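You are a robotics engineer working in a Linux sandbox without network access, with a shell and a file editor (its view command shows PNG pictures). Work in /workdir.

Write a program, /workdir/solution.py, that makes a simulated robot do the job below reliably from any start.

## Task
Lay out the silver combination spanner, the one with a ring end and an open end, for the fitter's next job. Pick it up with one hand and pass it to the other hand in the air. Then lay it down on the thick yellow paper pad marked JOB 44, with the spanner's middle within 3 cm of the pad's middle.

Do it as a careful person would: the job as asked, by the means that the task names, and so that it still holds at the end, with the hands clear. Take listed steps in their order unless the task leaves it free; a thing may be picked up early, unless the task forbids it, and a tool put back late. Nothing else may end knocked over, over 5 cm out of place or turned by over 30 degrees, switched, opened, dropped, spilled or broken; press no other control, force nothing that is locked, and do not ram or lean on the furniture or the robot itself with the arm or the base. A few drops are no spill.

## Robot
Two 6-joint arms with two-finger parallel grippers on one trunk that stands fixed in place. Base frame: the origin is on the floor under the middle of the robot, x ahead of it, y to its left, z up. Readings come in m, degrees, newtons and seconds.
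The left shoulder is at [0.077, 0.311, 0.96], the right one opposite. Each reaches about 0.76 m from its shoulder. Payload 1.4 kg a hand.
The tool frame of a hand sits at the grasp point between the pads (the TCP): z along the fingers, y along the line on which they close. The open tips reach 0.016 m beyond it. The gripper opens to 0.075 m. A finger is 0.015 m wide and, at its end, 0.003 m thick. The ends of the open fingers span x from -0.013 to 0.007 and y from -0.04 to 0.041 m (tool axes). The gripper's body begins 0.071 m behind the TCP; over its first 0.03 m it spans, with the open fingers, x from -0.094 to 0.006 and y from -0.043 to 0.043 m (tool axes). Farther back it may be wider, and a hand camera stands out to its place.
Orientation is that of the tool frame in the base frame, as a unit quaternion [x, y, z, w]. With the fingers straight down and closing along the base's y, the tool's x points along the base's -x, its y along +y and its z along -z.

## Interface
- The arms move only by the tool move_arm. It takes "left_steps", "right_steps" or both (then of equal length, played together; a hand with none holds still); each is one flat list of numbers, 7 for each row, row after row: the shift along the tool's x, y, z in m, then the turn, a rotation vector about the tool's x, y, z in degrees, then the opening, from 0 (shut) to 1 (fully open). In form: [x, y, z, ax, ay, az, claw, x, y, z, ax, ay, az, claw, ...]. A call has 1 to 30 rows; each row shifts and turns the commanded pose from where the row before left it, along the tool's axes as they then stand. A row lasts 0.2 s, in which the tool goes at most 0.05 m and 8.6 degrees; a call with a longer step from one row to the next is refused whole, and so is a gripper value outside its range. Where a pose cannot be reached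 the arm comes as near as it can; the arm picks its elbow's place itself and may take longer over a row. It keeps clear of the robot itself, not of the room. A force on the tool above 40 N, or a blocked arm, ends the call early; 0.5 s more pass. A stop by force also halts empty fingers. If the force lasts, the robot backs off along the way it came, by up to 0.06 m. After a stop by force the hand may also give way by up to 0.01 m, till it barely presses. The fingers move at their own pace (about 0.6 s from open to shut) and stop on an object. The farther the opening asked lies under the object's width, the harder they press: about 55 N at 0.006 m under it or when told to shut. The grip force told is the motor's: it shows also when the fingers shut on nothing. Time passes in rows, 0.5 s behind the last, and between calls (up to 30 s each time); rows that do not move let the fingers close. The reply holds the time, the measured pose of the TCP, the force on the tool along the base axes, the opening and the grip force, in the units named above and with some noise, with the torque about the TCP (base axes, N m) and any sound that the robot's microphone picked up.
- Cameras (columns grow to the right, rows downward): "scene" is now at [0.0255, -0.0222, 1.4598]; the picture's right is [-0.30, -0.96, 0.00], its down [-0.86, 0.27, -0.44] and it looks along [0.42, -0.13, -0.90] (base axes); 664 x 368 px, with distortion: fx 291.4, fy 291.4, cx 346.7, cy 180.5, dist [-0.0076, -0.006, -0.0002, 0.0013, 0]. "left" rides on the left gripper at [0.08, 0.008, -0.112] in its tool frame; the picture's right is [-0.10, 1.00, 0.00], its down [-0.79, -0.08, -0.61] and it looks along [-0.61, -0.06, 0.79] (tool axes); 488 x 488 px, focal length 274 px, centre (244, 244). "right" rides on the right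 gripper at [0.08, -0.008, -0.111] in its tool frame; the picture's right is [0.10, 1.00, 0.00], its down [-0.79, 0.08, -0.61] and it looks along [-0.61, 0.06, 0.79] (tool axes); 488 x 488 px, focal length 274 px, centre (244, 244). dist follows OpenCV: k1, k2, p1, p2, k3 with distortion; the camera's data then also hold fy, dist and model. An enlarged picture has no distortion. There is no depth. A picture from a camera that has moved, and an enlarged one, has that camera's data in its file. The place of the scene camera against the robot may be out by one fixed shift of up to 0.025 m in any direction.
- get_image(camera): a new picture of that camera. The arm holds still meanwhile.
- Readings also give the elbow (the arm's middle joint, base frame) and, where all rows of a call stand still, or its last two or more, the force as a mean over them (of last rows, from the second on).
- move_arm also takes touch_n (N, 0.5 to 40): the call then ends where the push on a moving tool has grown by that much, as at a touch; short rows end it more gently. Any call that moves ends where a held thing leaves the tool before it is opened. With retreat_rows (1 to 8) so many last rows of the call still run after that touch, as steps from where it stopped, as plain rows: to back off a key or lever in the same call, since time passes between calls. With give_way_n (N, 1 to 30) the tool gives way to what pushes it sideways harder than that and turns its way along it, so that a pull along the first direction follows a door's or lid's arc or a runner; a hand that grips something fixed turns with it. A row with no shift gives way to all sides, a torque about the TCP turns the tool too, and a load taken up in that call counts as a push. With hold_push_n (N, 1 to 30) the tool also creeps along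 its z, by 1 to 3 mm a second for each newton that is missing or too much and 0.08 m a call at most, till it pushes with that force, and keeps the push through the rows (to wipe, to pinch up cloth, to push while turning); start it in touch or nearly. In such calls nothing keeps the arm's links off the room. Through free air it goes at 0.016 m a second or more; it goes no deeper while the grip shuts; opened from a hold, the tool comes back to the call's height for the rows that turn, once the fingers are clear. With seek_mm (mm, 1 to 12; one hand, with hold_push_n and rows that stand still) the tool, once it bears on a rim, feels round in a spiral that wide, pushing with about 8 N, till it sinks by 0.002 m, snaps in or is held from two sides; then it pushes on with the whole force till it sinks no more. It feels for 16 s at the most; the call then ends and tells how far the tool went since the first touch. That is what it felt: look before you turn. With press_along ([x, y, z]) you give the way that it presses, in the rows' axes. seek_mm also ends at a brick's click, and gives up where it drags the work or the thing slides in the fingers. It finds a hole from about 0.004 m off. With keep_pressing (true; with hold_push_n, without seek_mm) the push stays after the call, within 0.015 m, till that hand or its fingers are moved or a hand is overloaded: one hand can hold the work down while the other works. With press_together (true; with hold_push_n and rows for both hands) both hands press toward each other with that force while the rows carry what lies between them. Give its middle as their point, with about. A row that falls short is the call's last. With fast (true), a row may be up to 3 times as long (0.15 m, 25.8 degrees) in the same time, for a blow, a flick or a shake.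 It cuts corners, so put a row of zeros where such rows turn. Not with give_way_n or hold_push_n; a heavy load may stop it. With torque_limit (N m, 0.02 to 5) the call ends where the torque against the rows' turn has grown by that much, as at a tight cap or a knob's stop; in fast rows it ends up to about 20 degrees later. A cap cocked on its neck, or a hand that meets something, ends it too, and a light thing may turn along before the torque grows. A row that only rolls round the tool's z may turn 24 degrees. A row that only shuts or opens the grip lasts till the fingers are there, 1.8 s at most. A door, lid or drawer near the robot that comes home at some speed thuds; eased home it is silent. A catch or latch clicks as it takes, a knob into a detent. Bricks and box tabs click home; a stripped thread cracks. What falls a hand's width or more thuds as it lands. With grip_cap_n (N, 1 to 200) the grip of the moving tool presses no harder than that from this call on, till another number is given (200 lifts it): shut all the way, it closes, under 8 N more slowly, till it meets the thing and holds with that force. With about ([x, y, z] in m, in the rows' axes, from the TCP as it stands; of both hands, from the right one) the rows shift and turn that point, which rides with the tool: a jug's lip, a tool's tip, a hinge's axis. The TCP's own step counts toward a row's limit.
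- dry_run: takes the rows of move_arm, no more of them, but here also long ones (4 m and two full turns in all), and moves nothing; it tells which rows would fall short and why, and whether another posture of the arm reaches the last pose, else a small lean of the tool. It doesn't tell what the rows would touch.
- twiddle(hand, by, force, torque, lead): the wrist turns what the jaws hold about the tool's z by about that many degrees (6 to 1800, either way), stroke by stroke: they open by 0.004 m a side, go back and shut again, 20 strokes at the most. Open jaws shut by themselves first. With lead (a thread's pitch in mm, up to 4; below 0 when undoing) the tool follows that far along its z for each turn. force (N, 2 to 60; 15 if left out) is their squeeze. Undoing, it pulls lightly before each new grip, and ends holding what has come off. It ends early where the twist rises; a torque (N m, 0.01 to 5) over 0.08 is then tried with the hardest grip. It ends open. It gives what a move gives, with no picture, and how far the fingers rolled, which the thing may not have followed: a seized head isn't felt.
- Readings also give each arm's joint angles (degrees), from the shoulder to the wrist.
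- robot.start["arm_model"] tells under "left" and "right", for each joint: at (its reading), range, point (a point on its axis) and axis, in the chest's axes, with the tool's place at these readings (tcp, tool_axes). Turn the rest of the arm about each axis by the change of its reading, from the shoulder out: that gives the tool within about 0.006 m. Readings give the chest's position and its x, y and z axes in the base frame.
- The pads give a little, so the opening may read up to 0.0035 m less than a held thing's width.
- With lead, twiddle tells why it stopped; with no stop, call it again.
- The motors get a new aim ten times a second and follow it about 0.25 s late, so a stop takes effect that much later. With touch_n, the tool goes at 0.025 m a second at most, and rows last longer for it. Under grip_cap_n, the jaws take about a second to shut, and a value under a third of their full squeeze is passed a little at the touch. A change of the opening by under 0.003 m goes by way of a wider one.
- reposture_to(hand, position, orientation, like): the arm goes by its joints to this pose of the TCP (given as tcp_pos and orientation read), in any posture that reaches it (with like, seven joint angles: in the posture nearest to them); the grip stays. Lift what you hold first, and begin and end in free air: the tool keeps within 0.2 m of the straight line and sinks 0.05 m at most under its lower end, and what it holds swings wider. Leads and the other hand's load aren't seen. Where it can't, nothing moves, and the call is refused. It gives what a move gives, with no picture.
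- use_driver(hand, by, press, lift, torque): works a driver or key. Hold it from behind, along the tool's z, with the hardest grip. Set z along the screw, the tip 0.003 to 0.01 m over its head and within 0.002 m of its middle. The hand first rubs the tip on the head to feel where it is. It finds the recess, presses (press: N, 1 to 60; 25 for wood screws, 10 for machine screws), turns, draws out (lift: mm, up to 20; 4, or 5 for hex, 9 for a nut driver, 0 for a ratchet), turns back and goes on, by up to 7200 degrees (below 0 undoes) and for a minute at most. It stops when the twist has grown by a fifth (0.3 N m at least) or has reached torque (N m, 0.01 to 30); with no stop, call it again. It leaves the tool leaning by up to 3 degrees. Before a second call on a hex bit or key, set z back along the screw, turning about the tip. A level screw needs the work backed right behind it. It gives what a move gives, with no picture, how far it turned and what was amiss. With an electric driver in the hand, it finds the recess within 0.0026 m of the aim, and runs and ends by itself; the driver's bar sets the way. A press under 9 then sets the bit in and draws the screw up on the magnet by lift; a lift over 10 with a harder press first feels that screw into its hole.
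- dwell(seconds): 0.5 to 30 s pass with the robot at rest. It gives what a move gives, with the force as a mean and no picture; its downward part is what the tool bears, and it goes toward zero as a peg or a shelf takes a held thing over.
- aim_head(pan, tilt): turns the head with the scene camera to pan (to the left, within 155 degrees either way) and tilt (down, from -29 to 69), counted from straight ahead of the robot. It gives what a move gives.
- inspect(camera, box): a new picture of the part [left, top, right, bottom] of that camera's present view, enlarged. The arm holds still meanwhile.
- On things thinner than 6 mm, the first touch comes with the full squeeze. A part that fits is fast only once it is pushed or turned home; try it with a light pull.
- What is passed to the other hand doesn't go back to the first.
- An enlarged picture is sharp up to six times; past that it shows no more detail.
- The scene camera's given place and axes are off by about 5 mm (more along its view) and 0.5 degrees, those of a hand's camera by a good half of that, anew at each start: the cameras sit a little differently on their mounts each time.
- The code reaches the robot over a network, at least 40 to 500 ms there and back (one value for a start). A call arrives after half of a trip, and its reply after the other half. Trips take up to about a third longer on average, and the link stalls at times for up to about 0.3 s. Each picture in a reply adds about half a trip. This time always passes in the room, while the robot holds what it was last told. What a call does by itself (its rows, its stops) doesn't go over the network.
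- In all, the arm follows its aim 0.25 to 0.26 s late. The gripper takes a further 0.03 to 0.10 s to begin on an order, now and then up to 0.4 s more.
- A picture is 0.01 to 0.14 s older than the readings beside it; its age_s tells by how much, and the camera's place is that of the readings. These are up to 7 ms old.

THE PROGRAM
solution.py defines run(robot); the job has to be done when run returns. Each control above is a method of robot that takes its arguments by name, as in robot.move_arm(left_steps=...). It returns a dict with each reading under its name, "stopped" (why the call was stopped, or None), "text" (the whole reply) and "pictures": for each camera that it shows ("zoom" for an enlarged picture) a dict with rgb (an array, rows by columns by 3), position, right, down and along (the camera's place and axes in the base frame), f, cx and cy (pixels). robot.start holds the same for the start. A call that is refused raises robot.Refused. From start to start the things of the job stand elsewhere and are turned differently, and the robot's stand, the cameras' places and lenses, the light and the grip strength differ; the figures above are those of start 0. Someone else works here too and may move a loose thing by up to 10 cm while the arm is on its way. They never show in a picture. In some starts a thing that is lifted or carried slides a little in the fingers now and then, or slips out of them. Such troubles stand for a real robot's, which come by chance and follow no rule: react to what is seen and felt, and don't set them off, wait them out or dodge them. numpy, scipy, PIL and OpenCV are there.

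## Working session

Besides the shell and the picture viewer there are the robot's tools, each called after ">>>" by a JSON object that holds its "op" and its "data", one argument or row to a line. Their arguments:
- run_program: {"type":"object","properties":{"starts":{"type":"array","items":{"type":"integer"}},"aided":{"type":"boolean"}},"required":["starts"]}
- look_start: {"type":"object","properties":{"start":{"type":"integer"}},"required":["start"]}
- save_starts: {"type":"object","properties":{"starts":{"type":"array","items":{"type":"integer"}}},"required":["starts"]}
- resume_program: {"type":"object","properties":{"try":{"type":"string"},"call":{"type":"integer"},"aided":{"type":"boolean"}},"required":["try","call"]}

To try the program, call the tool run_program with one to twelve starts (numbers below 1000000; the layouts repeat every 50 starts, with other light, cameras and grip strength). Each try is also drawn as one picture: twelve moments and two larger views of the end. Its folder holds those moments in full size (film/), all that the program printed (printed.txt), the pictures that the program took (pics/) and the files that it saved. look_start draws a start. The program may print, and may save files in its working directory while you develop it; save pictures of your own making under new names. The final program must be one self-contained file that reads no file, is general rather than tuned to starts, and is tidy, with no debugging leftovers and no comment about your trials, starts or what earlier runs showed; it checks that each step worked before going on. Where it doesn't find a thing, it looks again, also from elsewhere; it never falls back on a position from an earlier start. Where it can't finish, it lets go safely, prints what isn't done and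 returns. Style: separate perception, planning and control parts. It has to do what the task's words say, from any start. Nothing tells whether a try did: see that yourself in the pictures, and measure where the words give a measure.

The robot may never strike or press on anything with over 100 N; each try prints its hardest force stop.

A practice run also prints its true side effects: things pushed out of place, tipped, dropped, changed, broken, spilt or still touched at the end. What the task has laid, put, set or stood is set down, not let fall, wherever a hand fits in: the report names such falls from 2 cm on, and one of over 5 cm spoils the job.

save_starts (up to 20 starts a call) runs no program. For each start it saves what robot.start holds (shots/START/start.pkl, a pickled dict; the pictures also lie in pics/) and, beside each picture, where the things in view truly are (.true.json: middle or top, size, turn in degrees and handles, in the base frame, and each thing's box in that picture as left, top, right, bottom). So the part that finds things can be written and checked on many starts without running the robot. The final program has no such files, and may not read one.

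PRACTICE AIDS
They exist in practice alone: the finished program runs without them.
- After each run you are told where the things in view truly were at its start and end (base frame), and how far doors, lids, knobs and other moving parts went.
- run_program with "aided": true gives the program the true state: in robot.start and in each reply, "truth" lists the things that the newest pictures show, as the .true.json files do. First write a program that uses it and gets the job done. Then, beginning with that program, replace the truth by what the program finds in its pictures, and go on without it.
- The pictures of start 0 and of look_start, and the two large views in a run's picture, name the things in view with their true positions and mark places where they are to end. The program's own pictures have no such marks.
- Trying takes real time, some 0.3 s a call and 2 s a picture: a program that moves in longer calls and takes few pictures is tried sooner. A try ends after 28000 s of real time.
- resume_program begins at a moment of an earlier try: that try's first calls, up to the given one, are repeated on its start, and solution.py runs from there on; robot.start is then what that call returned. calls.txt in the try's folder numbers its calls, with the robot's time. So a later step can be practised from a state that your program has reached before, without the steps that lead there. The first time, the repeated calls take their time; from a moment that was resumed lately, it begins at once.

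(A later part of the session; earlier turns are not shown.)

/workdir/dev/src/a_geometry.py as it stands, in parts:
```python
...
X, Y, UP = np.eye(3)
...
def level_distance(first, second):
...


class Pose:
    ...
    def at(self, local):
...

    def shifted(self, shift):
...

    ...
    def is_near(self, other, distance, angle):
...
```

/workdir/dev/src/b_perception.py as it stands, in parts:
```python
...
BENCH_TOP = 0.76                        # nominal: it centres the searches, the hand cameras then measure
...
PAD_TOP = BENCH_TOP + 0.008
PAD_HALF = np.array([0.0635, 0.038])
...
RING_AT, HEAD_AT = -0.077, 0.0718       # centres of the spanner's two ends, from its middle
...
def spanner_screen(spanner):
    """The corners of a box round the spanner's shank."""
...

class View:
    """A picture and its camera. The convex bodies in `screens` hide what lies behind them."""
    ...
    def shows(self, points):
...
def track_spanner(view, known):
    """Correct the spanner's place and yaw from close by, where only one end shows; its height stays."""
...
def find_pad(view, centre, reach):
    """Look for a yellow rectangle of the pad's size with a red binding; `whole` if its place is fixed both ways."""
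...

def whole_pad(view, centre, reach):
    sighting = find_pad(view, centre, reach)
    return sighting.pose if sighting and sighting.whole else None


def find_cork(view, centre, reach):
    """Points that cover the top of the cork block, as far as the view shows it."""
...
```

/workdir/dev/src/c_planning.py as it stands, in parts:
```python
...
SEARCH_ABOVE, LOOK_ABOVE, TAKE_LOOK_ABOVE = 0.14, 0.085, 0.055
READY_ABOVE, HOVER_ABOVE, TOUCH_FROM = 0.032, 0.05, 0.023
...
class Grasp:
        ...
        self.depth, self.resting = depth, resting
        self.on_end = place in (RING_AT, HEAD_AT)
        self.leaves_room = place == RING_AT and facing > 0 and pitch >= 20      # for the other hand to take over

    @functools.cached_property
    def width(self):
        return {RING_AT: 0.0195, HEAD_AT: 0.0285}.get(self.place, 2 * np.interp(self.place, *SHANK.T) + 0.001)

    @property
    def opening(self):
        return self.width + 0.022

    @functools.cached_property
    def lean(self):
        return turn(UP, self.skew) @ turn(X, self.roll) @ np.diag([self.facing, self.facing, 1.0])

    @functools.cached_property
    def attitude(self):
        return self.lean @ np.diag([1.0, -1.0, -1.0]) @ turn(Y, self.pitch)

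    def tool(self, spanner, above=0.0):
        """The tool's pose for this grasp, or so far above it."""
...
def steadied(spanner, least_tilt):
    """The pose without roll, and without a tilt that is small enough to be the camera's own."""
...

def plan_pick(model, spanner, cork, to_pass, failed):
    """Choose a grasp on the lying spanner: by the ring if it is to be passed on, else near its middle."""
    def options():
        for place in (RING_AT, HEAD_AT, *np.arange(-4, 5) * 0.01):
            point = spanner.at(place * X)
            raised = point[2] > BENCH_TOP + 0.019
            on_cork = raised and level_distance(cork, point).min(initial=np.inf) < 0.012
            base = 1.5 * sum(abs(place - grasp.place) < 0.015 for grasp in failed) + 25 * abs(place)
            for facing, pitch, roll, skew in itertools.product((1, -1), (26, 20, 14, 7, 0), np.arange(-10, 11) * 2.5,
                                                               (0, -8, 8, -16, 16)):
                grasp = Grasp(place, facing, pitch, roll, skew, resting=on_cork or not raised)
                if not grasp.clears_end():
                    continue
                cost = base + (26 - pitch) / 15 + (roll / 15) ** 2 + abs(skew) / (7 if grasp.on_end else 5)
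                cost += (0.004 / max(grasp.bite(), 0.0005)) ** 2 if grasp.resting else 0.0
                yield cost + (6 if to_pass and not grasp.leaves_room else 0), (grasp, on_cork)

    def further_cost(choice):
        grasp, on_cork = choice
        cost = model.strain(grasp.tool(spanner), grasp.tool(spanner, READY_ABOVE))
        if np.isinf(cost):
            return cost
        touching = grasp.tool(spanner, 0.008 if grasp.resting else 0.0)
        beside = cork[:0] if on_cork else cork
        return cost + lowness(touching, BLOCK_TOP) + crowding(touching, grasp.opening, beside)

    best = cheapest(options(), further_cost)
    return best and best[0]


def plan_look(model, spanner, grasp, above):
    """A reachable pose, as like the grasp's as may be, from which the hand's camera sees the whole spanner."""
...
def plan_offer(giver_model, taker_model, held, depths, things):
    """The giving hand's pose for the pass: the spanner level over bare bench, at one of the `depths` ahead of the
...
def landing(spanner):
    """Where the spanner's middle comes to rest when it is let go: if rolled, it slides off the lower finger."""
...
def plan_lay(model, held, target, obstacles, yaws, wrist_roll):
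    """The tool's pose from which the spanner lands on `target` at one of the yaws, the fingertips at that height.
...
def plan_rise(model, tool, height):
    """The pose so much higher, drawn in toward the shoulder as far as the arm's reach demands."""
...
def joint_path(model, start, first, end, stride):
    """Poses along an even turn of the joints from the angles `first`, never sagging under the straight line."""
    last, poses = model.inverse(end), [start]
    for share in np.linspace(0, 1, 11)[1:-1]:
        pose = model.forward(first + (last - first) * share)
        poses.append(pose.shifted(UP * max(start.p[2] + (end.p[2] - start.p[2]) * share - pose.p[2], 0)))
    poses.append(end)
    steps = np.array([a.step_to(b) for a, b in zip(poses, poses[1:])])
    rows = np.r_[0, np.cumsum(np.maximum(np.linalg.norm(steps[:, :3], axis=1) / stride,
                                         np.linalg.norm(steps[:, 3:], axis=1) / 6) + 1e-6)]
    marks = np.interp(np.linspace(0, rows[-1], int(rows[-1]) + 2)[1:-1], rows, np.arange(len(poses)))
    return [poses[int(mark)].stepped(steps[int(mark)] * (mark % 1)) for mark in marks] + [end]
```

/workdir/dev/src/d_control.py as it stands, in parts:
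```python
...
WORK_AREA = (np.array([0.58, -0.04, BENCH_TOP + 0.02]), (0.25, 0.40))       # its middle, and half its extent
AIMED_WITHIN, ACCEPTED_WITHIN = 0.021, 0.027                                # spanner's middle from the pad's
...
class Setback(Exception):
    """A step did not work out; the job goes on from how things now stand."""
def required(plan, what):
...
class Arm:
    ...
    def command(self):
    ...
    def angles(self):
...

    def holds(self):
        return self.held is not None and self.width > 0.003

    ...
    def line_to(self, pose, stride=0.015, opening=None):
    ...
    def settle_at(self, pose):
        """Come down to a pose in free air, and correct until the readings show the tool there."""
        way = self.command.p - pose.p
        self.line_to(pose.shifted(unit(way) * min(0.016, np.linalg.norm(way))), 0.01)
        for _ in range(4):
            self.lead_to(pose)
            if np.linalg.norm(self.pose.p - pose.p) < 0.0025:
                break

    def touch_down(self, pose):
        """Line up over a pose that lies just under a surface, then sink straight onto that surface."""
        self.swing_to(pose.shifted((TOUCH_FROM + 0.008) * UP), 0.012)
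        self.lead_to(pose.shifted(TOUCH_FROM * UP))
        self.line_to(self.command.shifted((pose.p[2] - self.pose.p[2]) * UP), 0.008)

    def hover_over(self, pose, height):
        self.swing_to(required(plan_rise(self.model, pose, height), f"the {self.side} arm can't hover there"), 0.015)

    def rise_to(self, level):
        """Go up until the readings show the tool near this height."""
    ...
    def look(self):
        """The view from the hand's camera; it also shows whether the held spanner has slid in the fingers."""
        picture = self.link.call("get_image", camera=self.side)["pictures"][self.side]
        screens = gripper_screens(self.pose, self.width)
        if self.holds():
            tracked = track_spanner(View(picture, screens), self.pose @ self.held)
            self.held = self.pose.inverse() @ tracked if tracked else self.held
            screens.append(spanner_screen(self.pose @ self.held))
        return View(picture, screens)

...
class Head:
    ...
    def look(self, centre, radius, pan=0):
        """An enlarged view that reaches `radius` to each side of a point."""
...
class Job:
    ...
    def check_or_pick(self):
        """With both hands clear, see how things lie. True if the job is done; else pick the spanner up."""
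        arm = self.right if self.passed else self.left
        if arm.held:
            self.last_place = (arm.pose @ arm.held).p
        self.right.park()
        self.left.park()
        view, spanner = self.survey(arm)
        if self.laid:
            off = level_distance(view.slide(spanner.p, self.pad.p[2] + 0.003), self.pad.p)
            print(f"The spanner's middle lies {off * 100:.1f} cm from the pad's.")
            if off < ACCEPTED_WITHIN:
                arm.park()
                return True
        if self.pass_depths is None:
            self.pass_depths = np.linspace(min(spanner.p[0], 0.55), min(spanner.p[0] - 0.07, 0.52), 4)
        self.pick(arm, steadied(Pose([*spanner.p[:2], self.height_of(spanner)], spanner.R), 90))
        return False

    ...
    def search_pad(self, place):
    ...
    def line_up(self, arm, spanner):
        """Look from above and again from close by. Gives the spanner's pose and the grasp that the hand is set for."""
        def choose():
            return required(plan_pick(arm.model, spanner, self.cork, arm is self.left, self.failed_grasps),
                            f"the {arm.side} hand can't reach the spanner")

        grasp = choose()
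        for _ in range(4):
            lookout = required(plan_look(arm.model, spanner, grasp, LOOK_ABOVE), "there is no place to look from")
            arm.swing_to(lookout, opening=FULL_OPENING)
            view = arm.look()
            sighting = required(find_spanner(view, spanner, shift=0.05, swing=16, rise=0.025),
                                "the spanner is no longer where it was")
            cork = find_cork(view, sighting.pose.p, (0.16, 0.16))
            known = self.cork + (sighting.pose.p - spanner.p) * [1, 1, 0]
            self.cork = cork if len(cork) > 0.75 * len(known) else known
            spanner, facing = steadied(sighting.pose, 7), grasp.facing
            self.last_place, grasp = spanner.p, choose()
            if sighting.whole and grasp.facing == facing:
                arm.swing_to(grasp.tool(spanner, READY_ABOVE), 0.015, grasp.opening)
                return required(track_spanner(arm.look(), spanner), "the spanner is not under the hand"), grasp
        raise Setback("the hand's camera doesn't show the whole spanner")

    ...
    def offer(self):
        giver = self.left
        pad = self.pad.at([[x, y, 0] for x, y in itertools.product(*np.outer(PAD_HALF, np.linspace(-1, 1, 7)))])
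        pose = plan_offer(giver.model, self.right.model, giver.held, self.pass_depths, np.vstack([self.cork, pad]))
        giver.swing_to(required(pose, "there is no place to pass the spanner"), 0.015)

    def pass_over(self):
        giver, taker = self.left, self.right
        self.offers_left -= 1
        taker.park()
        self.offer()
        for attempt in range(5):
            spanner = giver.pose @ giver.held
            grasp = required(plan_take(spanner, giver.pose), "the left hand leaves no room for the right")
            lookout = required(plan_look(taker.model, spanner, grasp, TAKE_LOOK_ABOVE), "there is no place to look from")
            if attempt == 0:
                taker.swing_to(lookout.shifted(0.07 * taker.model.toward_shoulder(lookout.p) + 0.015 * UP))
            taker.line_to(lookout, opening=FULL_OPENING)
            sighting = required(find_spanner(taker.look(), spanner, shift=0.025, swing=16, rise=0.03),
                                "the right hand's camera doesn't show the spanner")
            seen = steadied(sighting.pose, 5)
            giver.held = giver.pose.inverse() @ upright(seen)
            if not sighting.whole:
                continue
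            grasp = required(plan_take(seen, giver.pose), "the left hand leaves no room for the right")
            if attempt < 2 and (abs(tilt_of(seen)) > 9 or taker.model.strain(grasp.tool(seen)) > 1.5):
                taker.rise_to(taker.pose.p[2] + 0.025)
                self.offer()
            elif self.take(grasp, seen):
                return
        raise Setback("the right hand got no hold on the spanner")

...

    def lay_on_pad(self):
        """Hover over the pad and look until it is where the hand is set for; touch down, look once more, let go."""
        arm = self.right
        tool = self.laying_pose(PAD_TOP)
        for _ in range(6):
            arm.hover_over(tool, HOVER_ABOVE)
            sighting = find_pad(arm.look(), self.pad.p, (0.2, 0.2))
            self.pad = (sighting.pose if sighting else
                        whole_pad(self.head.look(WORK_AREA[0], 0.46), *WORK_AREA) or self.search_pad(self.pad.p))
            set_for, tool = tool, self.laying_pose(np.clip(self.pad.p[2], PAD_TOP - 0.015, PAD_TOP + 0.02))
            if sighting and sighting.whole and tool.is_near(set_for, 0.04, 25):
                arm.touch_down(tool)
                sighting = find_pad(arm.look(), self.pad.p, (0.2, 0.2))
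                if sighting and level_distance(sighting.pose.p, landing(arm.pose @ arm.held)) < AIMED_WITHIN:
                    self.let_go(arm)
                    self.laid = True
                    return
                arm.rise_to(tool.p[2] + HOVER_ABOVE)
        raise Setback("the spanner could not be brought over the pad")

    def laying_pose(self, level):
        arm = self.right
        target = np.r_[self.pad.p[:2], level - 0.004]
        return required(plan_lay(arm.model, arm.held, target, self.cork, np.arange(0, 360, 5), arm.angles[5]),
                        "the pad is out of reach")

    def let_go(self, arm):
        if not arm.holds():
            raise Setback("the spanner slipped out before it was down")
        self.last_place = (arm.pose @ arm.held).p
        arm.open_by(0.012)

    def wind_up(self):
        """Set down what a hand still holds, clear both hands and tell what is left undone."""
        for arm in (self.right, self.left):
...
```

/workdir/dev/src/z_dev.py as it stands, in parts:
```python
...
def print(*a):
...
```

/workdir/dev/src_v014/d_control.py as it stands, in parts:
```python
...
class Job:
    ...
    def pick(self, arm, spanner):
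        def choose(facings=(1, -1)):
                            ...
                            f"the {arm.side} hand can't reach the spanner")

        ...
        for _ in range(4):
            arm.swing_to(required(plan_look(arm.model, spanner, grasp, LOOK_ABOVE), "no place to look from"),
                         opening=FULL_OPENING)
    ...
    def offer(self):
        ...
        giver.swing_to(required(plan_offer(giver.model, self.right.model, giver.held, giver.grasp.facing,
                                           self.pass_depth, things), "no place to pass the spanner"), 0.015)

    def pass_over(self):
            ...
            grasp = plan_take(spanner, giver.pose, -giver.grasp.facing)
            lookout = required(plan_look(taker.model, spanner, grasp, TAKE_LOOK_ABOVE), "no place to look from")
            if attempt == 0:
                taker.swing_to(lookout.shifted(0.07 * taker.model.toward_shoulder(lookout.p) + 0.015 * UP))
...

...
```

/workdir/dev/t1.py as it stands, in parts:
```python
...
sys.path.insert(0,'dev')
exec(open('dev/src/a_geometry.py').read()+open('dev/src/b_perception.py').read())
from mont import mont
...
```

```bash
cd /workdir && python3 - <<'E'
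p='dev/src/c_planning.py'; s=open(p).read()
def rep(a,b):
    global s
    assert s.count(a)==1,(s.count(a),a); s=s.replace(a,b)
rep('''def plan_pick(model, spanner, cork, to_pass, failed):
    """Choose a grasp on the lying spanner: by the ring if it is to be passed on, else near its middle."""
    def options():
        for place in (RING_AT, HEAD_AT, *np.arange(-4, 5) * 0.01):
            point = spanner.at(place * X)
            raised = point[2] > BENCH_TOP + 0.019
            on_cork = raised and level_distance(cork, point).min(initial=np.inf) < 0.012
''','''def plan_pick(model, spanner, cork, to_pass, failed, facing_now=0):
    """Choose a grasp on the lying spanner: by the ring if it is to be passed on, else near its middle."""
    def cork_distance(point):
        return level_distance(cork, point).min(initial=1.0)

    def options():
        for place in (RING_AT, HEAD_AT, *np.arange(-4, 5) * 0.01):
            point = spanner.at(place * X)
            raised = point[2] > BENCH_TOP + np.interp(cork_distance(spanner.p), (0, 0.06), (0.015, 0.03))
            on_cork = raised and cork_distance(point) < 0.012
''')
rep('''                yield cost + (6 if to_pass and not grasp.leaves_room else 0), (grasp, on_cork)
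''','''                cost += 6 * (to_pass and not grasp.leaves_room) + 4 * (facing == -facing_now)
                yield cost + 1.5 * (facing * place > 0.05), (grasp, on_cork)
''')
rep('''        poses.append(pose.shifted(UP * max(start.p[2] + (end.p[2] - start.p[2]) * share - pose.p[2], 0)))
''','''        sag = start.p[2] + (end.p[2] - start.p[2]) * share - pose.p[2]
        poses.append(sag > 0.003 and plan_rise(model, pose, sag) or pose.shifted(max(sag, 0) * UP))
''')
open(p,'w').write(s)

p='dev/src/d_control.py'; s=open(p).read()
rep('''        """Line up over a pose that lies just under a surface, then sink straight onto that surface."""
''','''        """Line up over a pose that lies just under a surface, then sink until the surface holds the tool back."""
''')
rep('''        self.line_to(self.command.shifted((pose.p[2] - self.pose.p[2]) * UP), 0.008)
''','''        self.line_to(self.command.shifted((pose.p[2] - self.pose.p[2]) * UP), 0.008)
        while self.command.p[2] > max(self.pose.p[2] - 0.019, pose.p[2] - 0.02):
            self.line_to(self.command.shifted(-0.006 * UP))
''')
rep('''        def choose():
            return required(plan_pick(arm.model, spanner, self.cork, arm is self.left, self.failed_grasps),
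''','''        def choose(facing_now=0):
            return required(plan_pick(arm.model, spanner, self.cork, arm is self.left, self.failed_grasps, facing_now),
''')
rep('''        for _ in range(4):
            lookout = required(plan_look(arm.model, spanner, grasp, LOOK_ABOVE), "there is no place to look from")
''','''        for _ in range(4):
            lookout = required(plan_look(arm.model, spanner, grasp, LOOK_ABOVE), "there is no place to look from")
''')
rep('''            cork = find_cork(view, sighting.pose.p, (0.16, 0.16))
            known = self.cork + (sighting.pose.p - spanner.p) * [1, 1, 0]
            self.cork = cork if len(cork) > 0.75 * len(known) else known
            spanner, facing = steadied(sighting.pose, 7), grasp.facing
            self.last_place, grasp = spanner.p, choose()
''','''            correction = (sighting.pose.p - spanner.p) * [1, 1, 0]
            cork = find_cork(view, sighting.pose.p, (0.16, 0.16))
            self.cork = cork if len(cork) > 0.75 * len(self.cork) else self.cork + correction
            self.pad = self.pad.shifted(correction)
            spanner, facing = steadied(sighting.pose, 7), grasp.facing
            self.last_place, grasp = spanner.p, choose(facing)
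''')
a=s.index("    def lay_on_pad(self):"); b=s.index("    def let_go(self, arm):")
s=s[:a]+'''    def lay_on_pad(self):
        """Hover over the pad and look until it is where the hand is set for; touch down, look once more, let go."""
        arm = self.right
        tool = self.laying_pose()
        for _ in range(6):
            arm.hover_over(tool, HOVER_ABOVE)
            if not self.follow_pad(arm.look()):
                self.pad = whole_pad(self.head.look(WORK_AREA[0], 0.46), *WORK_AREA) or self.search_pad(self.pad.p)
                tool = self.laying_pose()
                continue
            set_for, tool = tool, self.laying_pose()
            if tool.is_near(set_for, 0.04, 25):
                arm.touch_down(tool)
                if self.follow_pad(arm.look()) and level_distance(self.pad.p, landing(arm.spanner)) < AIMED_WITHIN:
                    self.let_go(arm)
                    self.laid = True
                    return
                arm.rise_to(tool.p[2] + HOVER_ABOVE)
        raise Setback("the spanner could not be brought over the pad")

    def follow_pad(self, view):
        """Update the pad's pose from a hand's view. False if it has gone from a place that the view shows."""
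        sighting = find_pad(view, self.pad.p, (0.2, 0.2))
        if sighting and (sighting.whole or level_distance(sighting.pose.p, self.pad.p) > 0.035):
            self.pad = sighting.pose
        return bool(sighting) or view.shows(pad_points(self.pad)).mean() < 0.45

    def laying_pose(self):
        arm = self.right
        target = np.r_[self.pad.p[:2], np.clip(self.pad.p[2], PAD_TOP - 0.012, PAD_TOP + 0.012) - 0.004]
        return required(plan_lay(arm.model, arm.held, target, self.cork, np.arange(0, 360, 5), arm.angles[5]),
                        "the pad is out of reach")

'''+s[b:]
rep('''        pad = self.pad.at([[x, y, 0] for x, y in itertools.product(*np.outer(PAD_HALF, np.linspace(-1, 1, 7)))])
        pose = plan_offer(giver.model, self.right.model, giver.held, self.pass_depths, np.vstack([self.cork, pad]))
''','''        things = np.vstack([self.cork, pad_points(self.pad)])
        pose = plan_offer(giver.model, self.right.model, giver.held, self.pass_depths, things)
''')
rep('''    def holds(self):
''','''    @property
    def spanner(self):
        return self.pose @ self.held

    def holds(self):
''')
s=s.replace("track_spanner(View(picture, screens), self.pose @ self.held)","track_spanner(View(picture, screens), self.spanner)").replace("spanner_screen(self.pose @ self.held)","spanner_screen(self.spanner)")
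s=s.replace("(arm.pose @ arm.held)","arm.spanner").replace("spanner = giver.pose @ giver.held","spanner = giver.spanner")
rep('''            lookout = required(plan_look(taker.model, spanner, grasp, TAKE_LOOK_ABOVE), "there is no place to look from")
''','''            lookout = required(plan_look(taker.model, spanner, grasp, TAKE_LOOK_ABOVE), "no place to look from")
''')
s=s.replace('"there is no place to look from"','"no place to look from"').replace('"there is no place to pass the spanner"','"no place to pass the spanner"')
open(p,'w').write(s)

p='dev/src/b_perception.py'; s=open(p).read()
rep('''def whole_pad(view''','''def pad_points(pad):
    """Points that cover the pad's face."""
    return pad.at([[x, y, 0] for x, y in itertools.product(*np.outer(PAD_HALF, np.linspace(-1, 1, 9)))])


def whole_pad(view''')
open(p,'w').write(s)
E
python3 dev/mkdrop.py 1:back:0.05 4::0.8 10:0,-0.09,0:1 18:-0.02,-0.06,-15:1 19:back:1 28:-0.02,0.03,0:1 && dev/build.sh x_drop.py; awk 'length>120{print FILENAME": "FNR}' dev/src/[a-d]_*.py; python3 dev/t5.py | head -18 | cut -c1-150 | awk 'NR%2==1'
```

```text
0.53 0.05 place -0.077 f1 p26 r0.0 sk0 rest0 [ 8. 57. 72. 48. 64. 98.] look [ 14.  51.  60.  63.  65. 105.] 0.4s
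0.53 0.1 place -0.077 f1 p26 r0.0 sk0 rest0 [ 1. 56. 72. 51. 64. 92.] look [ 8. 49. 63. 64. 64. 99.] 0.4s
0.53 0.15 place -0.077 f1 p26 r0.0 sk0 rest0 [-5. 58. 70. 55. 64. 85.] look [ 2. 49. 63. 67. 64. 92.] 0.3s
0.58 0.05 place -0.077 f1 p26 r0.0 sk0 rest0 [ 7. 72. 42. 63. 64. 98.] look [ 13.  59.  45.  65.  66. 104.] 0.2s
0.58 0.1 place -0.077 f1 p26 r0.0 sk0 rest0 [ 1. 72. 42. 66. 64. 91.] look [ 7. 62. 38. 74. 65. 98.] 0.3s
0.58 0.15 place -0.077 f1 p26 r2.5 sk0 rest0 [-4. 70. 46. 64. 64. 85.] look [ 2. 62. 38. 76. 64. 92.] 0.2s
0.63 0.05 place -0.077 f1 p26 r12.5 sk0 rest0 [ 7. 75. 37. 53. 66. 97.] look [ 13.  58.  49.  53.  68. 103.] 0.2s
0.63 0.1 place -0.077 f1 p26 r12.5 sk0 rest0 [ 1. 74. 37. 55. 64. 91.] look [ 7. 61. 42. 61. 66. 98.] 0.2s
0.63 0.15 place -0.077 f1 p26 r12.5 sk8 rest0 [-4. 68. 51. 47. 65. 95.] look [  3.  53.  57.  52.  67. 101.] 0.3s
```

>>> {"op": "run_program", "data": {
  "starts": [1,4,10,18,19,28],
  "aided": true
}}

```text
start 1: the program ran to its end; ended at 118 s after 51 calls; force stops 0; side effects: spanner is still touched; picture: runs/017_start1/film.png
truly, at the start (base frame, m): spanner middle [0.58, 0.1, 0.792], turned -90.0 degrees; job card pad middle [0.64, -0.232, 0.764], turned -108.0 degrees; sponge middle [0.5, 0.72, 0.776]; nut driver middle [0.55, 0.283, 0.775], turned -90.0 degrees; sanding block middle [0.58, 0.1, 0.775], turned -90.0 degrees; wire brush middle [0.645, 0.8, 0.78], turned -88.0 degrees
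truly, at the end (base frame, m): spanner middle [0.518, -0.054, 0.826], turned -87.0 degrees; job card pad middle [0.64, -0.232, 0.764], turned -108.0 degrees; sanding block middle [0.58, 0.1, 0.775], turned -90.0 degrees; angle bracket middle [0.768, 0.12, 0.787], turned -87.0 degrees; nut driver middle [0.548, 0.283, 0.775], turned -92.0 degrees; height gauge middle [0.858, -0.182, 0.858], turned -90.0 degrees; sponge middle [0.5, 0.72, 0.776]; gauge slider middle [0.907, -0.153, 0.92], slid to 0.0 (shut 0.0, open 0.098); channel bracket middle [0.77, 0.26, 0.775], turned -93.0 degrees; angle bracket middle [0.898, 0.12, 0.787], turned -94.0 degrees
truly, parts that move: gauge slider slides from 0 (shut) to 98 (open) mm: 0 at the start, 0 to 0 on the way, 0 at the end
scenario {'l': 'back', 'r': '0.05'}
Traceback (most recent call last):
  File "solution.py", line 1261, in run
    try: _run(rec)
         ~~~~^^^^^
  File "solution.py", line 1210, in run
    if job.work():
       ~~~~~~~~^^
  File "solution.py", line 979, in work
    self.lay_on_pad()
    ~~~~~~~~~~~~~~~^^
  File "solution.py", line 1291, in _l
    goal=plan_rise(s.right.model,s.laying_pose(PAD_TOP),HOVER_ABOVE); c=s.right.command
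                                 ~~~~~~~~~~~~~^^^^^^^^^
TypeError: Job.laying_pose() takes 1 positional argument but 2 were given

start 4: the program ran to its end; ended at 82 s after 31 calls; force stops 0; side effects: spanner is still touched; picture: runs/017_start4/film.png
truly, at the start (base frame, m): spanner middle [0.58, 0.1, 0.792], turned -90.0 degrees; job card pad middle [0.671, -0.022, 0.764], turned 90.0 degrees; sanding block middle [0.58, 0.1, 0.775], turned -90.0 degrees; nut driver middle [0.55, 0.445, 0.775], turned -90.0 degrees
truly, at the end (base frame, m): spanner middle [0.52, -0.12, 0.827], turned -94.0 degrees; job card pad middle [0.671, -0.022, 0.764], turned 90.0 degrees; sanding block middle [0.58, 0.1, 0.775], turned -90.0 degrees; nut driver middle [0.55, 0.445, 0.775], turned -90.0 degrees; height gauge middle [0.857, -0.183, 0.858], turned -90.0 degrees; angle bracket middle [0.768, 0.12, 0.787], turned -87.0 degrees; sponge middle [0.5, 0.72, 0.776]; gauge slider middle [0.907, -0.154, 0.92], slid to 0.0 (shut 0.0, open 0.098)
truly, parts that move: gauge slider slides from 0 (shut) to 98 (open) mm: 0 at the start, 0 to 0 on the way, 0 at the end; parts scale tare button slides from 0 (shut) to 2 (open) mm: -0 at the start, -0 to -0 on the way, -0 at the end
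scenario {'l': '', 'r': '0.8'}
Traceback (most recent call last):
  File "solution.py", line 1261, in run
    try: _run(rec)
         ~~~~^^^^^
  File "solution.py", line 1210, in run
    if job.work():
       ~~~~~~~~^^
  File "solution.py", line 979, in work
    self.lay_on_pad()
    ~~~~~~~~~~~~~~~^^
  File "solution.py", line 1291, in _l
    goal=plan_rise(s.right.model,s.laying_pose(PAD_TOP),HOVER_ABOVE); c=s.right.command
                                 ~~~~~~~~~~~~~^^^^^^^^^
TypeError: Job.laying_pose() takes 1 positional argument but 2 were given

start 10: the program ran to its end; ended at 124 s after 45 calls; force stops 0; side effects: spanner is still touched; picture: runs/017_start10/film.png
truly, at the start (base frame, m): spanner middle [0.63, 0.1, 0.792], turned -90.0 degrees; job card pad middle [0.683, -0.104, 0.764], turned -4.0 degrees; nut driver middle [0.6, 0.45, 0.775], turned -90.0 degrees; sponge middle [0.55, 0.72, 0.776]; sanding block middle [0.63, 0.1, 0.775], turned -90.0 degrees
truly, at the end (base frame, m): spanner middle [0.542, -0.036, 0.815], turned -90.0 degrees; job card pad middle [0.683, -0.106, 0.764], turned -2.0 degrees; sanding block middle [0.646, 0.101, 0.775], turned -90.0 degrees; angle bracket middle [0.818, 0.12, 0.787], turned -87.0 degrees; nut driver middle [0.6, 0.45, 0.775], turned -90.0 degrees; height gauge middle [0.907, -0.183, 0.858], turned -90.0 degrees; channel bracket middle [0.82, 0.26, 0.775], turned -93.0 degrees; sponge middle [0.55, 0.72, 0.776]; gauge slider middle [0.957, -0.154, 0.92], slid to 0.0 (shut 0.0, open 0.098)
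truly, parts that move: gauge slider slides from 0 (shut) to 98 (open) mm: 0 at the start, 0 to 0 on the way, 0 at the end
scenario {'l': '0,-0.09,0', 'r': '1'}
Setback: rehearsed drop.
Traceback (most recent call last):
  File "solution.py", line 1261, in run
    try: _run(rec)
         ~~~~^^^^^
  File "solution.py", line 1210, in run
    if job.work():
       ~~~~~~~~^^
  File "solution.py", line 979, in work
    self.lay_on_pad()
    ~~~~~~~~~~~~~~~^^
  File "solution.py", line 1291, in _l
    goal=plan_rise(s.right.model,s.laying_pose(PAD_TOP),HOVER_ABOVE); c=s.right.command
                                 ~~~~~~~~~~~~~^^^^^^^^^
TypeError: Job.laying_pose() takes 1 positional argument but 2 were given

start 18: the program ran to its end; ended at 327 s after 121 calls; force stops 0; side effects: spanner is still touched; picture: runs/017_start18/film.png
truly, at the start (base frame, m): spanner middle [0.58, 0.05, 0.792], turned -90.0 degrees; job card pad middle [0.669, -0.084, 0.764], turned 161.0 degrees; sanding block middle [0.58, 0.05, 0.775], turned -90.0 degrees; nut driver middle [0.622, 0.33, 0.775], turned -90.0 degrees
truly, at the end (base frame, m): spanner middle [0.527, -0.026, 0.809], turned -88.0 degrees; job card pad middle [0.672, -0.083, 0.764], turned 161.0 degrees; sanding block middle [0.615, 0.035, 0.775], turned -101.0 degrees; angle bracket middle [0.768, 0.07, 0.787], turned -87.0 degrees; channel bracket middle [0.77, 0.21, 0.775], turned -93.0 degrees; height gauge middle [0.857, -0.233, 0.858], turned -90.0 degrees; sponge middle [0.5, 0.67, 0.776]; nut driver middle [0.622, 0.33, 0.775], turned -90.0 degrees; angle bracket middle [0.898, 0.07, 0.787], turned -94.0 degrees; gauge slider middle [0.907, -0.204, 0.92], slid to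 0.0 (shut 0.0, open 0.098)
truly, parts that move: gauge slider slides from 0 (shut) to 98 (open) mm: 0 at the start, 0 to 0 on the way, 0 at the end
scenario {'l': '-0.02,-0.06,-15', 'r': '1'}
Setback: the spanner slipped out as it was lifted.
Setback: rehearsed drop.
Setback: the left arm's move ended early: stopped in row 7 (left hand): the held thing left the tool; the commanded pose is now the measured one.
Setback: the left arm's move ended early: stopped in row 7 (left hand): the held thing left the tool; the commanded pose is now the measured one.
Traceback (most recent call last):
  File "solution.py", line 1261, in run
    try: _run(rec)
         ~~~~^^^^^
  File "solution.py", line 1210, in run
    if job.work():
       ~~~~~~~~^^
  File "solution.py", line 979, in work
    self.lay_on_pad()
    ~~~~~~~~~~~~~~~^^
  File "solution.py", line 1291, in _l
    goal=plan_rise(s.right.model,s.laying_pose(PAD_TOP),HOVER_ABOVE); c=s.right.command
                                 ~~~~~~~~~~~~~^^^^^^^^^
TypeError: Job.laying_pose() takes 1 positional argument but 2 were given

start 19: the program ran to its end; ended at 203 s after 78 calls; force stops 0; side effects: spanner is still touched; picture: runs/017_start19/film.png
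truly, at the start (base frame, m): spanner middle [0.63, 0.1, 0.792], turned -90.0 degrees; job card pad middle [0.696, -0.196, 0.764], turned -90.0 degrees; nut driver middle [0.6, 0.412, 0.775], turned -90.0 degrees; sponge middle [0.55, 0.72, 0.776]
truly, at the end (base frame, m): spanner middle [0.548, -0.054, 0.833], turned -89.0 degrees; job card pad middle [0.696, -0.196, 0.764], turned -90.0 degrees; sanding block middle [0.639, 0.096, 0.775], turned -98.0 degrees; angle bracket middle [0.818, 0.12, 0.787], turned -87.0 degrees; height gauge middle [0.907, -0.183, 0.858], turned -90.0 degrees; nut driver middle [0.6, 0.412, 0.775], turned -90.0 degrees; sponge middle [0.55, 0.72, 0.776]; gauge slider middle [0.957, -0.154, 0.92], slid to 0.0 (shut 0.0, open 0.098); channel bracket middle [0.82, 0.26, 0.775], turned -93.0 degrees
truly, parts that move: gauge slider slides from 0 (shut) to 98 (open) mm: 0 at the start, 0 to 0 on the way, 0 at the end
scenario {'l': 'back', 'r': '1'}
Setback: the left arm's move ended early: stopped in row 12 (left hand): the held thing left the tool; the commanded pose is now the measured one.
Setback: the spanner is not under the hand.
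Traceback (most recent call last):
  File "solution.py", line 1261, in run
    try: _run(rec)
         ~~~~^^^^^
  File "solution.py", line 1210, in run
    if job.work():
       ~~~~~~~~^^
  File "solution.py", line 979, in work
    self.lay_on_pad()
    ~~~~~~~~~~~~~~~^^
  File "solution.py", line 1291, in _l
    goal=plan_rise(s.right.model,s.laying_pose(PAD_TOP),HOVER_ABOVE); c=s.right.command
                                 ~~~~~~~~~~~~~^^^^^^^^^
TypeError: Job.laying_pose() takes 1 positional argument but 2 were given

start 28: the program ran to its end; ended at 120 s after 44 calls; force stops 0; side effects: spanner is still touched; picture: runs/017_start28/film.png
truly, at the start (base frame, m): spanner middle [0.63, 0.15, 0.792], turned -90.0 degrees; job card pad middle [0.656, -0.051, 0.764], turned -23.0 degrees; sponge middle [0.55, 0.77, 0.776]; nut driver middle [0.69, 0.43, 0.775], turned -90.0 degrees
truly, at the end (base frame, m): spanner middle [0.525, -0.037, 0.826], turned -90.0 degrees; job card pad middle [0.656, -0.051, 0.764], turned -23.0 degrees; sanding block middle [0.634, 0.149, 0.775], turned -94.0 degrees; angle bracket middle [0.818, 0.17, 0.787], turned -87.0 degrees; height gauge middle [0.907, -0.133, 0.858], turned -90.0 degrees; gauge slider middle [0.957, -0.104, 0.92], slid to 0.0 (shut 0.0, open 0.098)
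truly, parts that move: gauge slider slides from 0 (shut) to 98 (open) mm: 0 at the start, 0 to 0 on the way, 0 at the end
scenario {'l': '-0.02,0.03,0', 'r': '1'}
Setback: rehearsed drop.
Traceback (most recent call last):
  File "solution.py", line 1261, in run
    try: _run(rec)
         ~~~~^^^^^
  File "solution.py", line 1210, in run
    if job.work():
       ~~~~~~~~^^
  File "solution.py", line 979, in work
    self.lay_on_pad()
    ~~~~~~~~~~~~~~~^^
  File "solution.py", line 1291, in _l
    goal=plan_rise(s.right.model,s.laying_pose(PAD_TOP),HOVER_ABOVE); c=s.right.command
                                 ~~~~~~~~~~~~~^^^^^^^^^
TypeError: Job.laying_pose() takes 1 positional argument but 2 were given
```

```bash
cd /workdir && sed -i 's/laying_pose(PAD_TOP)/laying_pose()/' dev/mkdrop.py && cat > dev/sh2.py <<'E'
"""log lines between two call numbers, with the true spanner and block after each picture"""
import sys,re
run,a,b=sys.argv[1],int(sys.argv[2]),int(sys.argv[3]); n=0
for l in open('/workdir/runs/%s/out.txt'%run):
    m=re.match(r'#(\d+)',l)
    if m: n=int(m.group(1))
    if a<=n<=b and 'get_image' not in l and 'inspect' not in l and 'aim_head' not in l:
        l=re.sub(r' \([0-9.]*s\)$','',l.rstrip()); l=re.sub(r'shown.*sup','',l); l=re.sub(r' +',' ',l).replace('[ ','[').replace('. ',' ').replace('.]',']')
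        l=re.sub(r'; the commanded.*','',l); l=re.sub(r'\(\w+ hand\): ','',l)
        print(l[:150])
E
python3 dev/sh2.py 017_start18 6 105 | grep -v "find_pad" | awk '!/rows(19|20|18|21) .*w0.07/' | head -110
```

```text
 find_spanner [0.585 0.055 0.801] y-87.9 t-2.2 up-1.00 whole1 h0.70 r0.91 s0.82 | true [0.58 0.05 0.792] y-90 t2
 find_cork 467 [0.59 0.06 0.79]
 plan_pick place -0.077 f1 p26 r5.0 sk0 rest0
 find_spanner [0.587 0.039 0.806] y-92.4 t2.0 up1.00 whole1 h0.90 r0.76 s1.00 | true [0.58 0.05 0.792] y-90 t2
 find_cork 443 [0.591 0.035 0.79 ] | true [0.58 0.05 0.775] y-90 t0
 plan_pick place -0.077 f1 p26 r5.0 sk0 rest0
#9 t33.2 left rows6 [0.586 0.114 0.846] w0.0411 F [-8 1 0] [8 67 0 41 65 65 96]
 track_spanner [0.586 0.046 0.806] y-91.9 t0.0 up1.00 | true [0.58 0.05 0.792] y-90 t2
#11 t35.5 left rows3 [0.587 0.117 0.826] w0.0411 F [4 -1 0] [8 68 0 43 61 65 96]
#12 t37.1 left rows4 [0.59 0.122 0.813] w0.0411 F [-9 0 0] [7 69 0 43 60 65 96]
#13 t38.2 left rows2 [0.589 0.121 0.808] w0.0411 F [4 -0 0] [7 69 0 44 59 65 96]
#14 t41.1 left rows7 [0.587 0.121 0.805] w0.0182 F [3 -0 0] [7 69 0 44 59 65 96]
#15 t43.0 left rows5 [0.583 0.121 0.834] w0.0001 F [-10 0 -1] [7 68 0 40 66 65 96]
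>>> Setback: the spanner slipped out as it was lifted.
#16 t44.4 left rows2 [0.585 0.122 0.838] w0.0149 F [-3 -0 -2] [7 68 0 40 66 65 96]
#17 t45.8 left rows3 [0.586 0.122 0.861] w0.0149 F [-5 -0 -1] [7 67 0 37 70 65 96]
 find_spanner [0.584 0.057 0.802] y-91.2 t-2.1 up1.00 whole1 h0.78 r0.90 s0.73 | true [0.581 0.052 0.792] y-92 t1
 find_cork 467 [0.59 0.06 0.79]
 plan_pick place -0.077 f1 p26 r2.5 sk0 rest0
 find_spanner [0.589 0.04 0.807] y-94.3 t1.8 up1.00 whole1 h0.89 r0.69 s1.00 | true [0.581 0.052 0.792] y-92 t1
 find_cork 464 [0.591 0.036 0.79 ] | true [0.58 0.05 0.775] y-90 t0
 plan_pick place -0.077 f1 p26 r7.5 sk0 rest0
#23 t78.0 left rows6 [0.591 0.115 0.849] w0.0413 F [-5 0 1] [8 66 0 41 63 65 94]
 track_spanner [0.586 0.048 0.807] y-94.0 t-0.0 up1.00 | true [0.581 0.052 0.792] y-92 t1
#25 t80.6 left rows3 [0.592 0.119 0.834] w0.0413 F [1 -1 1] [7 67 0 43 60 65 94]
#26 t82.2 left rows4 [0.593 0.122 0.811] w0.0413 F [1 -1 1] [7 68 0 45 57 65 94]
#27 t84.6 left rows7 [0.593 0.122 0.811] w0.0181 F [-2 -1 2] [7 69 0 45 57 64 93]
#28 t86.5 left rows6 [0.587 0.123 0.846] w0.0181 F [-3 -1 -2] [7 67 0 40 66 64 93]
#29 t88.4 left rows6 [0.584 0.063 0.826] w0.0181 F [-8 1 -2] [13 68 0 45 52 63 84]
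#30 t89.8 left rows2 [0.585 0.061 0.829] w0.0482 F [9 -2 -2] [13 67 0 45 51 62 84]
>>> Setback: rehearsed drop.
#31 t91.3 left rows2 [0.587 0.061 0.836] w0.0178 F [9 -2 1] [13 67 0 44 52 62 84]
#32 t92.8 left rows4 [0.583 0.062 0.85 ] w0.0178 F [-6 1 -3] [13 66 0 42 56 62 84]
#33 t94.1 left rows3 [0.584 0.062 0.869] w0.0178 F [-4 -0 -2] [13 66 0 39 59 62 84]
 find_spanner [0.574 -0.023 0.796] y-101.4 t-15.1 up0.97 whole1 h0.77 r0.72 s0.80 | true [0.572 -0.029 0.786] y-100 t16
 find_cork 471 [0.59 0.06 0.79]
 plan_pick place -0.077 f1 p26 r12.5 sk0 rest1
 find_spanner [0.577 -0.043 0.801] y-102.8 t-9.6 up0.99 whole1 h0.84 r0.86 s0.99 | true [0.572 -0.029 0.786] y-100 t16
 find_cork 445 [0.593 0.037 0.79 ] | true [0.58 0.049 0.775] y-90 t0
 plan_pick place -0.077 f1 p26 r12.5 sk8 rest1
#39 t123.9 left rows5 [0.584 0.028 0.855] w0.0410 F [-12 3 0] [20 64 0 41 58 77 102]
 track_spanner [0.577 -0.037 0.802] y-102.2 t-9.6 up0.99 | true [0.572 -0.029 0.786] y-100 t16
#41 t126.3 left rows3 [0.592 0.039 0.856] w0.0410 F [-15 3 -1] [18 65 0 38 59 77 102]
#42 t127.6 left rows3 [0.591 0.04 0.838] w0.0410 F [5 -2 1] [18 66 0 41 56 77 102]
#43 t129.2 left rows4 [0.593 0.04 0.823] w0.0410 F [6 -3 2] [18 67 0 43 53 77 102]
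#44 t130.3 left rows2 [0.594 0.04 0.823] w0.0410 F [12 -4 4] [18 67 0 43 53 76 102]
#45 t131.4 left rows2 [0.593 0.039 0.822] w0.0410 F [7 -2 5] [18 67 0 44 52 76 102]
#46 t132.6 left rows2 [0.593 0.039 0.822] w0.0410 F [3 -0 6] [18 67 0 44 52 75 102]
#47 t135.0 left rows7 [0.595 0.037 0.82 ] w0.0204 F [1 0 3] [18 67 0 45 50 75 102]
#48 t138.1 left rows7 [0.593 0.043 0.864] w0.0000 F [4 -1 0] [18 66 0 36 61 77 102] stopped in row 7 the held thing left the tool
>>> Setback: the left arm's move ended early: stopped in row 7 the held thing left the tool
#49 t139.4 left rows2 [0.593 0.043 0.864] w0.0151 F [2 -0 -1] [18 66 0 36 61 77 102]
 find_spanner [0.582 -0.022 0.797] y-100.1 t-15.7 up0.96 whole1 h0.78 r0.72 s0.79 | true [0.58 -0.028 0.786] y-99 t16
 find_cork 461 [0.602 0.056 0.79 ]
 plan_pick place -0.077 f1 p26 r12.5 sk0 rest1
 find_spanner [0.586 -0.042 0.801] y-101.8 t-9.6 up0.99 whole1 h0.84 r0.87 s0.99 | true [0.58 -0.028 0.786] y-99 t16
 find_cork 455 [0.602 0.034 0.79 ] | true [0.591 0.048 0.775] y-93 t0
 plan_pick place -0.077 f1 p26 r12.5 sk8 rest1
#55 t171.8 left rows5 [0.592 0.029 0.854] w0.0411 F [2 -0 1] [19 67 0 35 60 77 103]
 track_spanner [0.588 -0.036 0.802] y-101.2 t-9.6 up0.99 | true [0.58 -0.028 0.786] y-99 t16
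#57 t174.2 left rows3 [0.601 0.042 0.855] w0.0411 F [-14 3 -1] [18 69 0 31 63 77 102]
#58 t175.6 left rows3 [0.599 0.042 0.83 ] w0.0411 F [11 -4 -0] [18 71 0 33 60 77 102]
#59 t176.9 left rows3 [0.601 0.041 0.824] w0.0411 F [9 -3 -0] [18 71 0 34 58 77 102]
#60 t178.0 left rows2 [0.6 0.041 0.823] w0.0413 F [8 -2 3] [18 71 0 35 58 77 102]
#61 t179.1 left rows2 [0.6 0.041 0.823] w0.0413 F [10 -2 4] [18 70 0 36 57 76 102]
#62 t180.2 left rows2 [0.603 0.04 0.823] w0.0409 F [9 -2 3] [18 70 0 37 55 76 102]
#63 t181.3 left rows2 [0.604 0.04 0.822] w0.0409 F [8 -3 6] [18 70 0 38 55 76 102]
#64 t182.4 left rows2 [0.607 0.037 0.822] w0.0409 F [8 -1 6] [18 70 0 38 54 75 102]
#65 t184.7 left rows7 [0.606 0.037 0.82 ] w0.0189 F [-3 1 5] [18 70 0 39 52 76 102]
#66 t187.6 left rows7 [0.591 0.047 0.856] w0.0000 F [2 -1 1] [18 65 0 39 60 77 102] stopped in row 7 the held thing left the tool
>>> Setback: the left arm's move ended early: stopped in row 7 the held thing left the tool
#67 t189.0 left rows2 [0.591 0.046 0.856] w0.0148 F [-1 0 0] [18 65 0 39 60 77 102]
 find_spanner [0.582 -0.021 0.797] y-101.6 t-15.5 up0.96 whole1 h0.76 r0.75 s0.77 | true [0.58 -0.027 0.787] y-100 t17
 find_cork 458 [0.618 0.048 0.79 ]
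 plan_pick place 0.030 f1 p20 r17.5 sk0 rest0
 find_spanner [0.582 -0.042 0.803] y-102.4 t-11.8 up0.98 whole1 h0.84 r0.83 s0.94 | true [0.58 -0.027 0.787] y-100 t17
 find_cork 464 [0.618 0.026 0.79 ] | true [0.607 0.042 0.775] y-98 t0
 plan_pick place 0.010 f1 p26 r22.5 sk0 rest0
#73 t221.8 left rows6 [0.568 -0.051 0.841] w0.0347 F [-8 5 -1] [28 65 0 44 46 80 101]
 track_spanner [0.579 -0.04 0.803] y-101.6 t-11.8 up0.98 | true [0.58 -0.027 0.787] y-100 t17
#75 t224.4 left rows3 [0.571 -0.05 0.827] w0.0347 F [-8 5 1] [28 66 0 46 44 81 101]
#76 t225.9 left rows4 [0.575 -0.048 0.804] w0.0347 F [-14 8 2] [28 69 0 44 43 81 100]
#77 t229.1 left rows7 [0.578 -0.048 0.803] w0.0128 F [7 -3 1] [28 70 0 43 43 81 100]
#78 t230.8 left rows5 [0.571 -0.044 0.833] w0.0125 F [-11 5 -2] [28 68 0 38 51 81 100]
 track_spanner None | true [0.577 -0.025 0.816] y-100 t19
 plan_lay [0.612 0.03 0.802] y-90.0 t-0.0 up0.96 tcp [0.612 0.022 0.803]
#80 t233.8 left rows7 [0.608 0.024 0.84 ] w0.0124 F [10 -3 -2] [18 67 0 43 49 71 108]
#81 t235.2 left rows3 [0.61 0.023 0.828] w0.0124 F [3 -1 -1] [18 68 0 45 45 71 108]
#82 t236.3 left rows2 [0.611 0.022 0.826] w0.0124 F [-1 0 -0] [18 68 0 46 44 70 108]
#83 t237.8 left rows4 [0.616 0.018 0.824] w0.0124 F [-3 1 2] [18 68 0 47 40 69 108]
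#84 t238.9 left rows2 [0.619 0.015 0.823] w0.0124 F [6 -2 2] [18 68 0 47 39 69 108]
#85 t240.1 left rows2 [0.618 0.015 0.823] w0.0124 F [-3 0 4] [18 68 0 47 39 68 108]
#86 t241.2 left rows2 [0.622 0.015 0.825] w0.0243 F [-1 1 3] [18 68 0 47 38 68 108]
#87 t243.4 left rows7 [0.61 0.02 0.855] w0.0245 F [-3 1 -2] [18 66 0 42 49 68 108]
#88 t248.5 left rows22 [0.272 0.47 0.979] w0.0748 F [4 2 0] [-34 8 0 97 76 90 -34]
 find_spanner [0.623 0.034 0.804] y-86.8 t-1.5 up1.00 whole1 h0.94 r0.87 s0.78 | true [0.621 0.029 0.792] y-87 t2
 find_cork 439 [0.618 0.044 0.79 ]
 plan_pick place -0.030 f1 p26 r10.0 sk0 rest1
 find_spanner [0.626 0.018 0.81 ] y-90.1 t2.8 up1.00 whole1 h0.87 r0.85 s1.00 | true [0.621 0.029 0.792] y-87 t2
 find_cork 469 [0.618 0.026 0.79 ] | true [0.61 0.037 0.775] y-97 t0
 plan_pick place -0.077 f1 p26 r12.5 sk0 rest0
#93 t274.8 left rows6 [0.618 0.094 0.849] w0.0411 F [-8 1 0] [10 66 0 42 54 67 101]
 track_spanner [0.626 0.025 0.81 ] y-89.1 t0.0 up1.00 | true [0.621 0.029 0.792] y-87 t2
#95 t277.3 left rows3 [0.62 0.097 0.829] w0.0411 F [-8 1 0] [10 68 0 42 52 67 101]
#96 t278.8 left rows4 [0.625 0.1 0.822] w0.0411 F [-9 1 1] [9 70 0 41 51 66 101]
#97 t280.1 left rows3 [0.625 0.1 0.821] w0.0411 F [-4 -0 3] [9 70 0 41 51 66 101]
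#98 t281.3 left rows2 [0.625 0.099 0.82 ] w0.0411 F [-6 2 4] [9 70 0 41 51 66 101]
#99 t282.4 left rows2 [0.625 0.099 0.82 ] w0.0411 F [-9 1 3] [9 70 0 40 51 66 101]
#100 t284.6 left rows7 [0.625 0.1 0.818] w0.0180 F [-11 2 3] [9 71 0 40 52 66 101]
#101 t286.7 left rows7 [0.608 0.107 0.845] w0.0180 F [-2 0 -2] [9 66 0 41 59 68 101]
```

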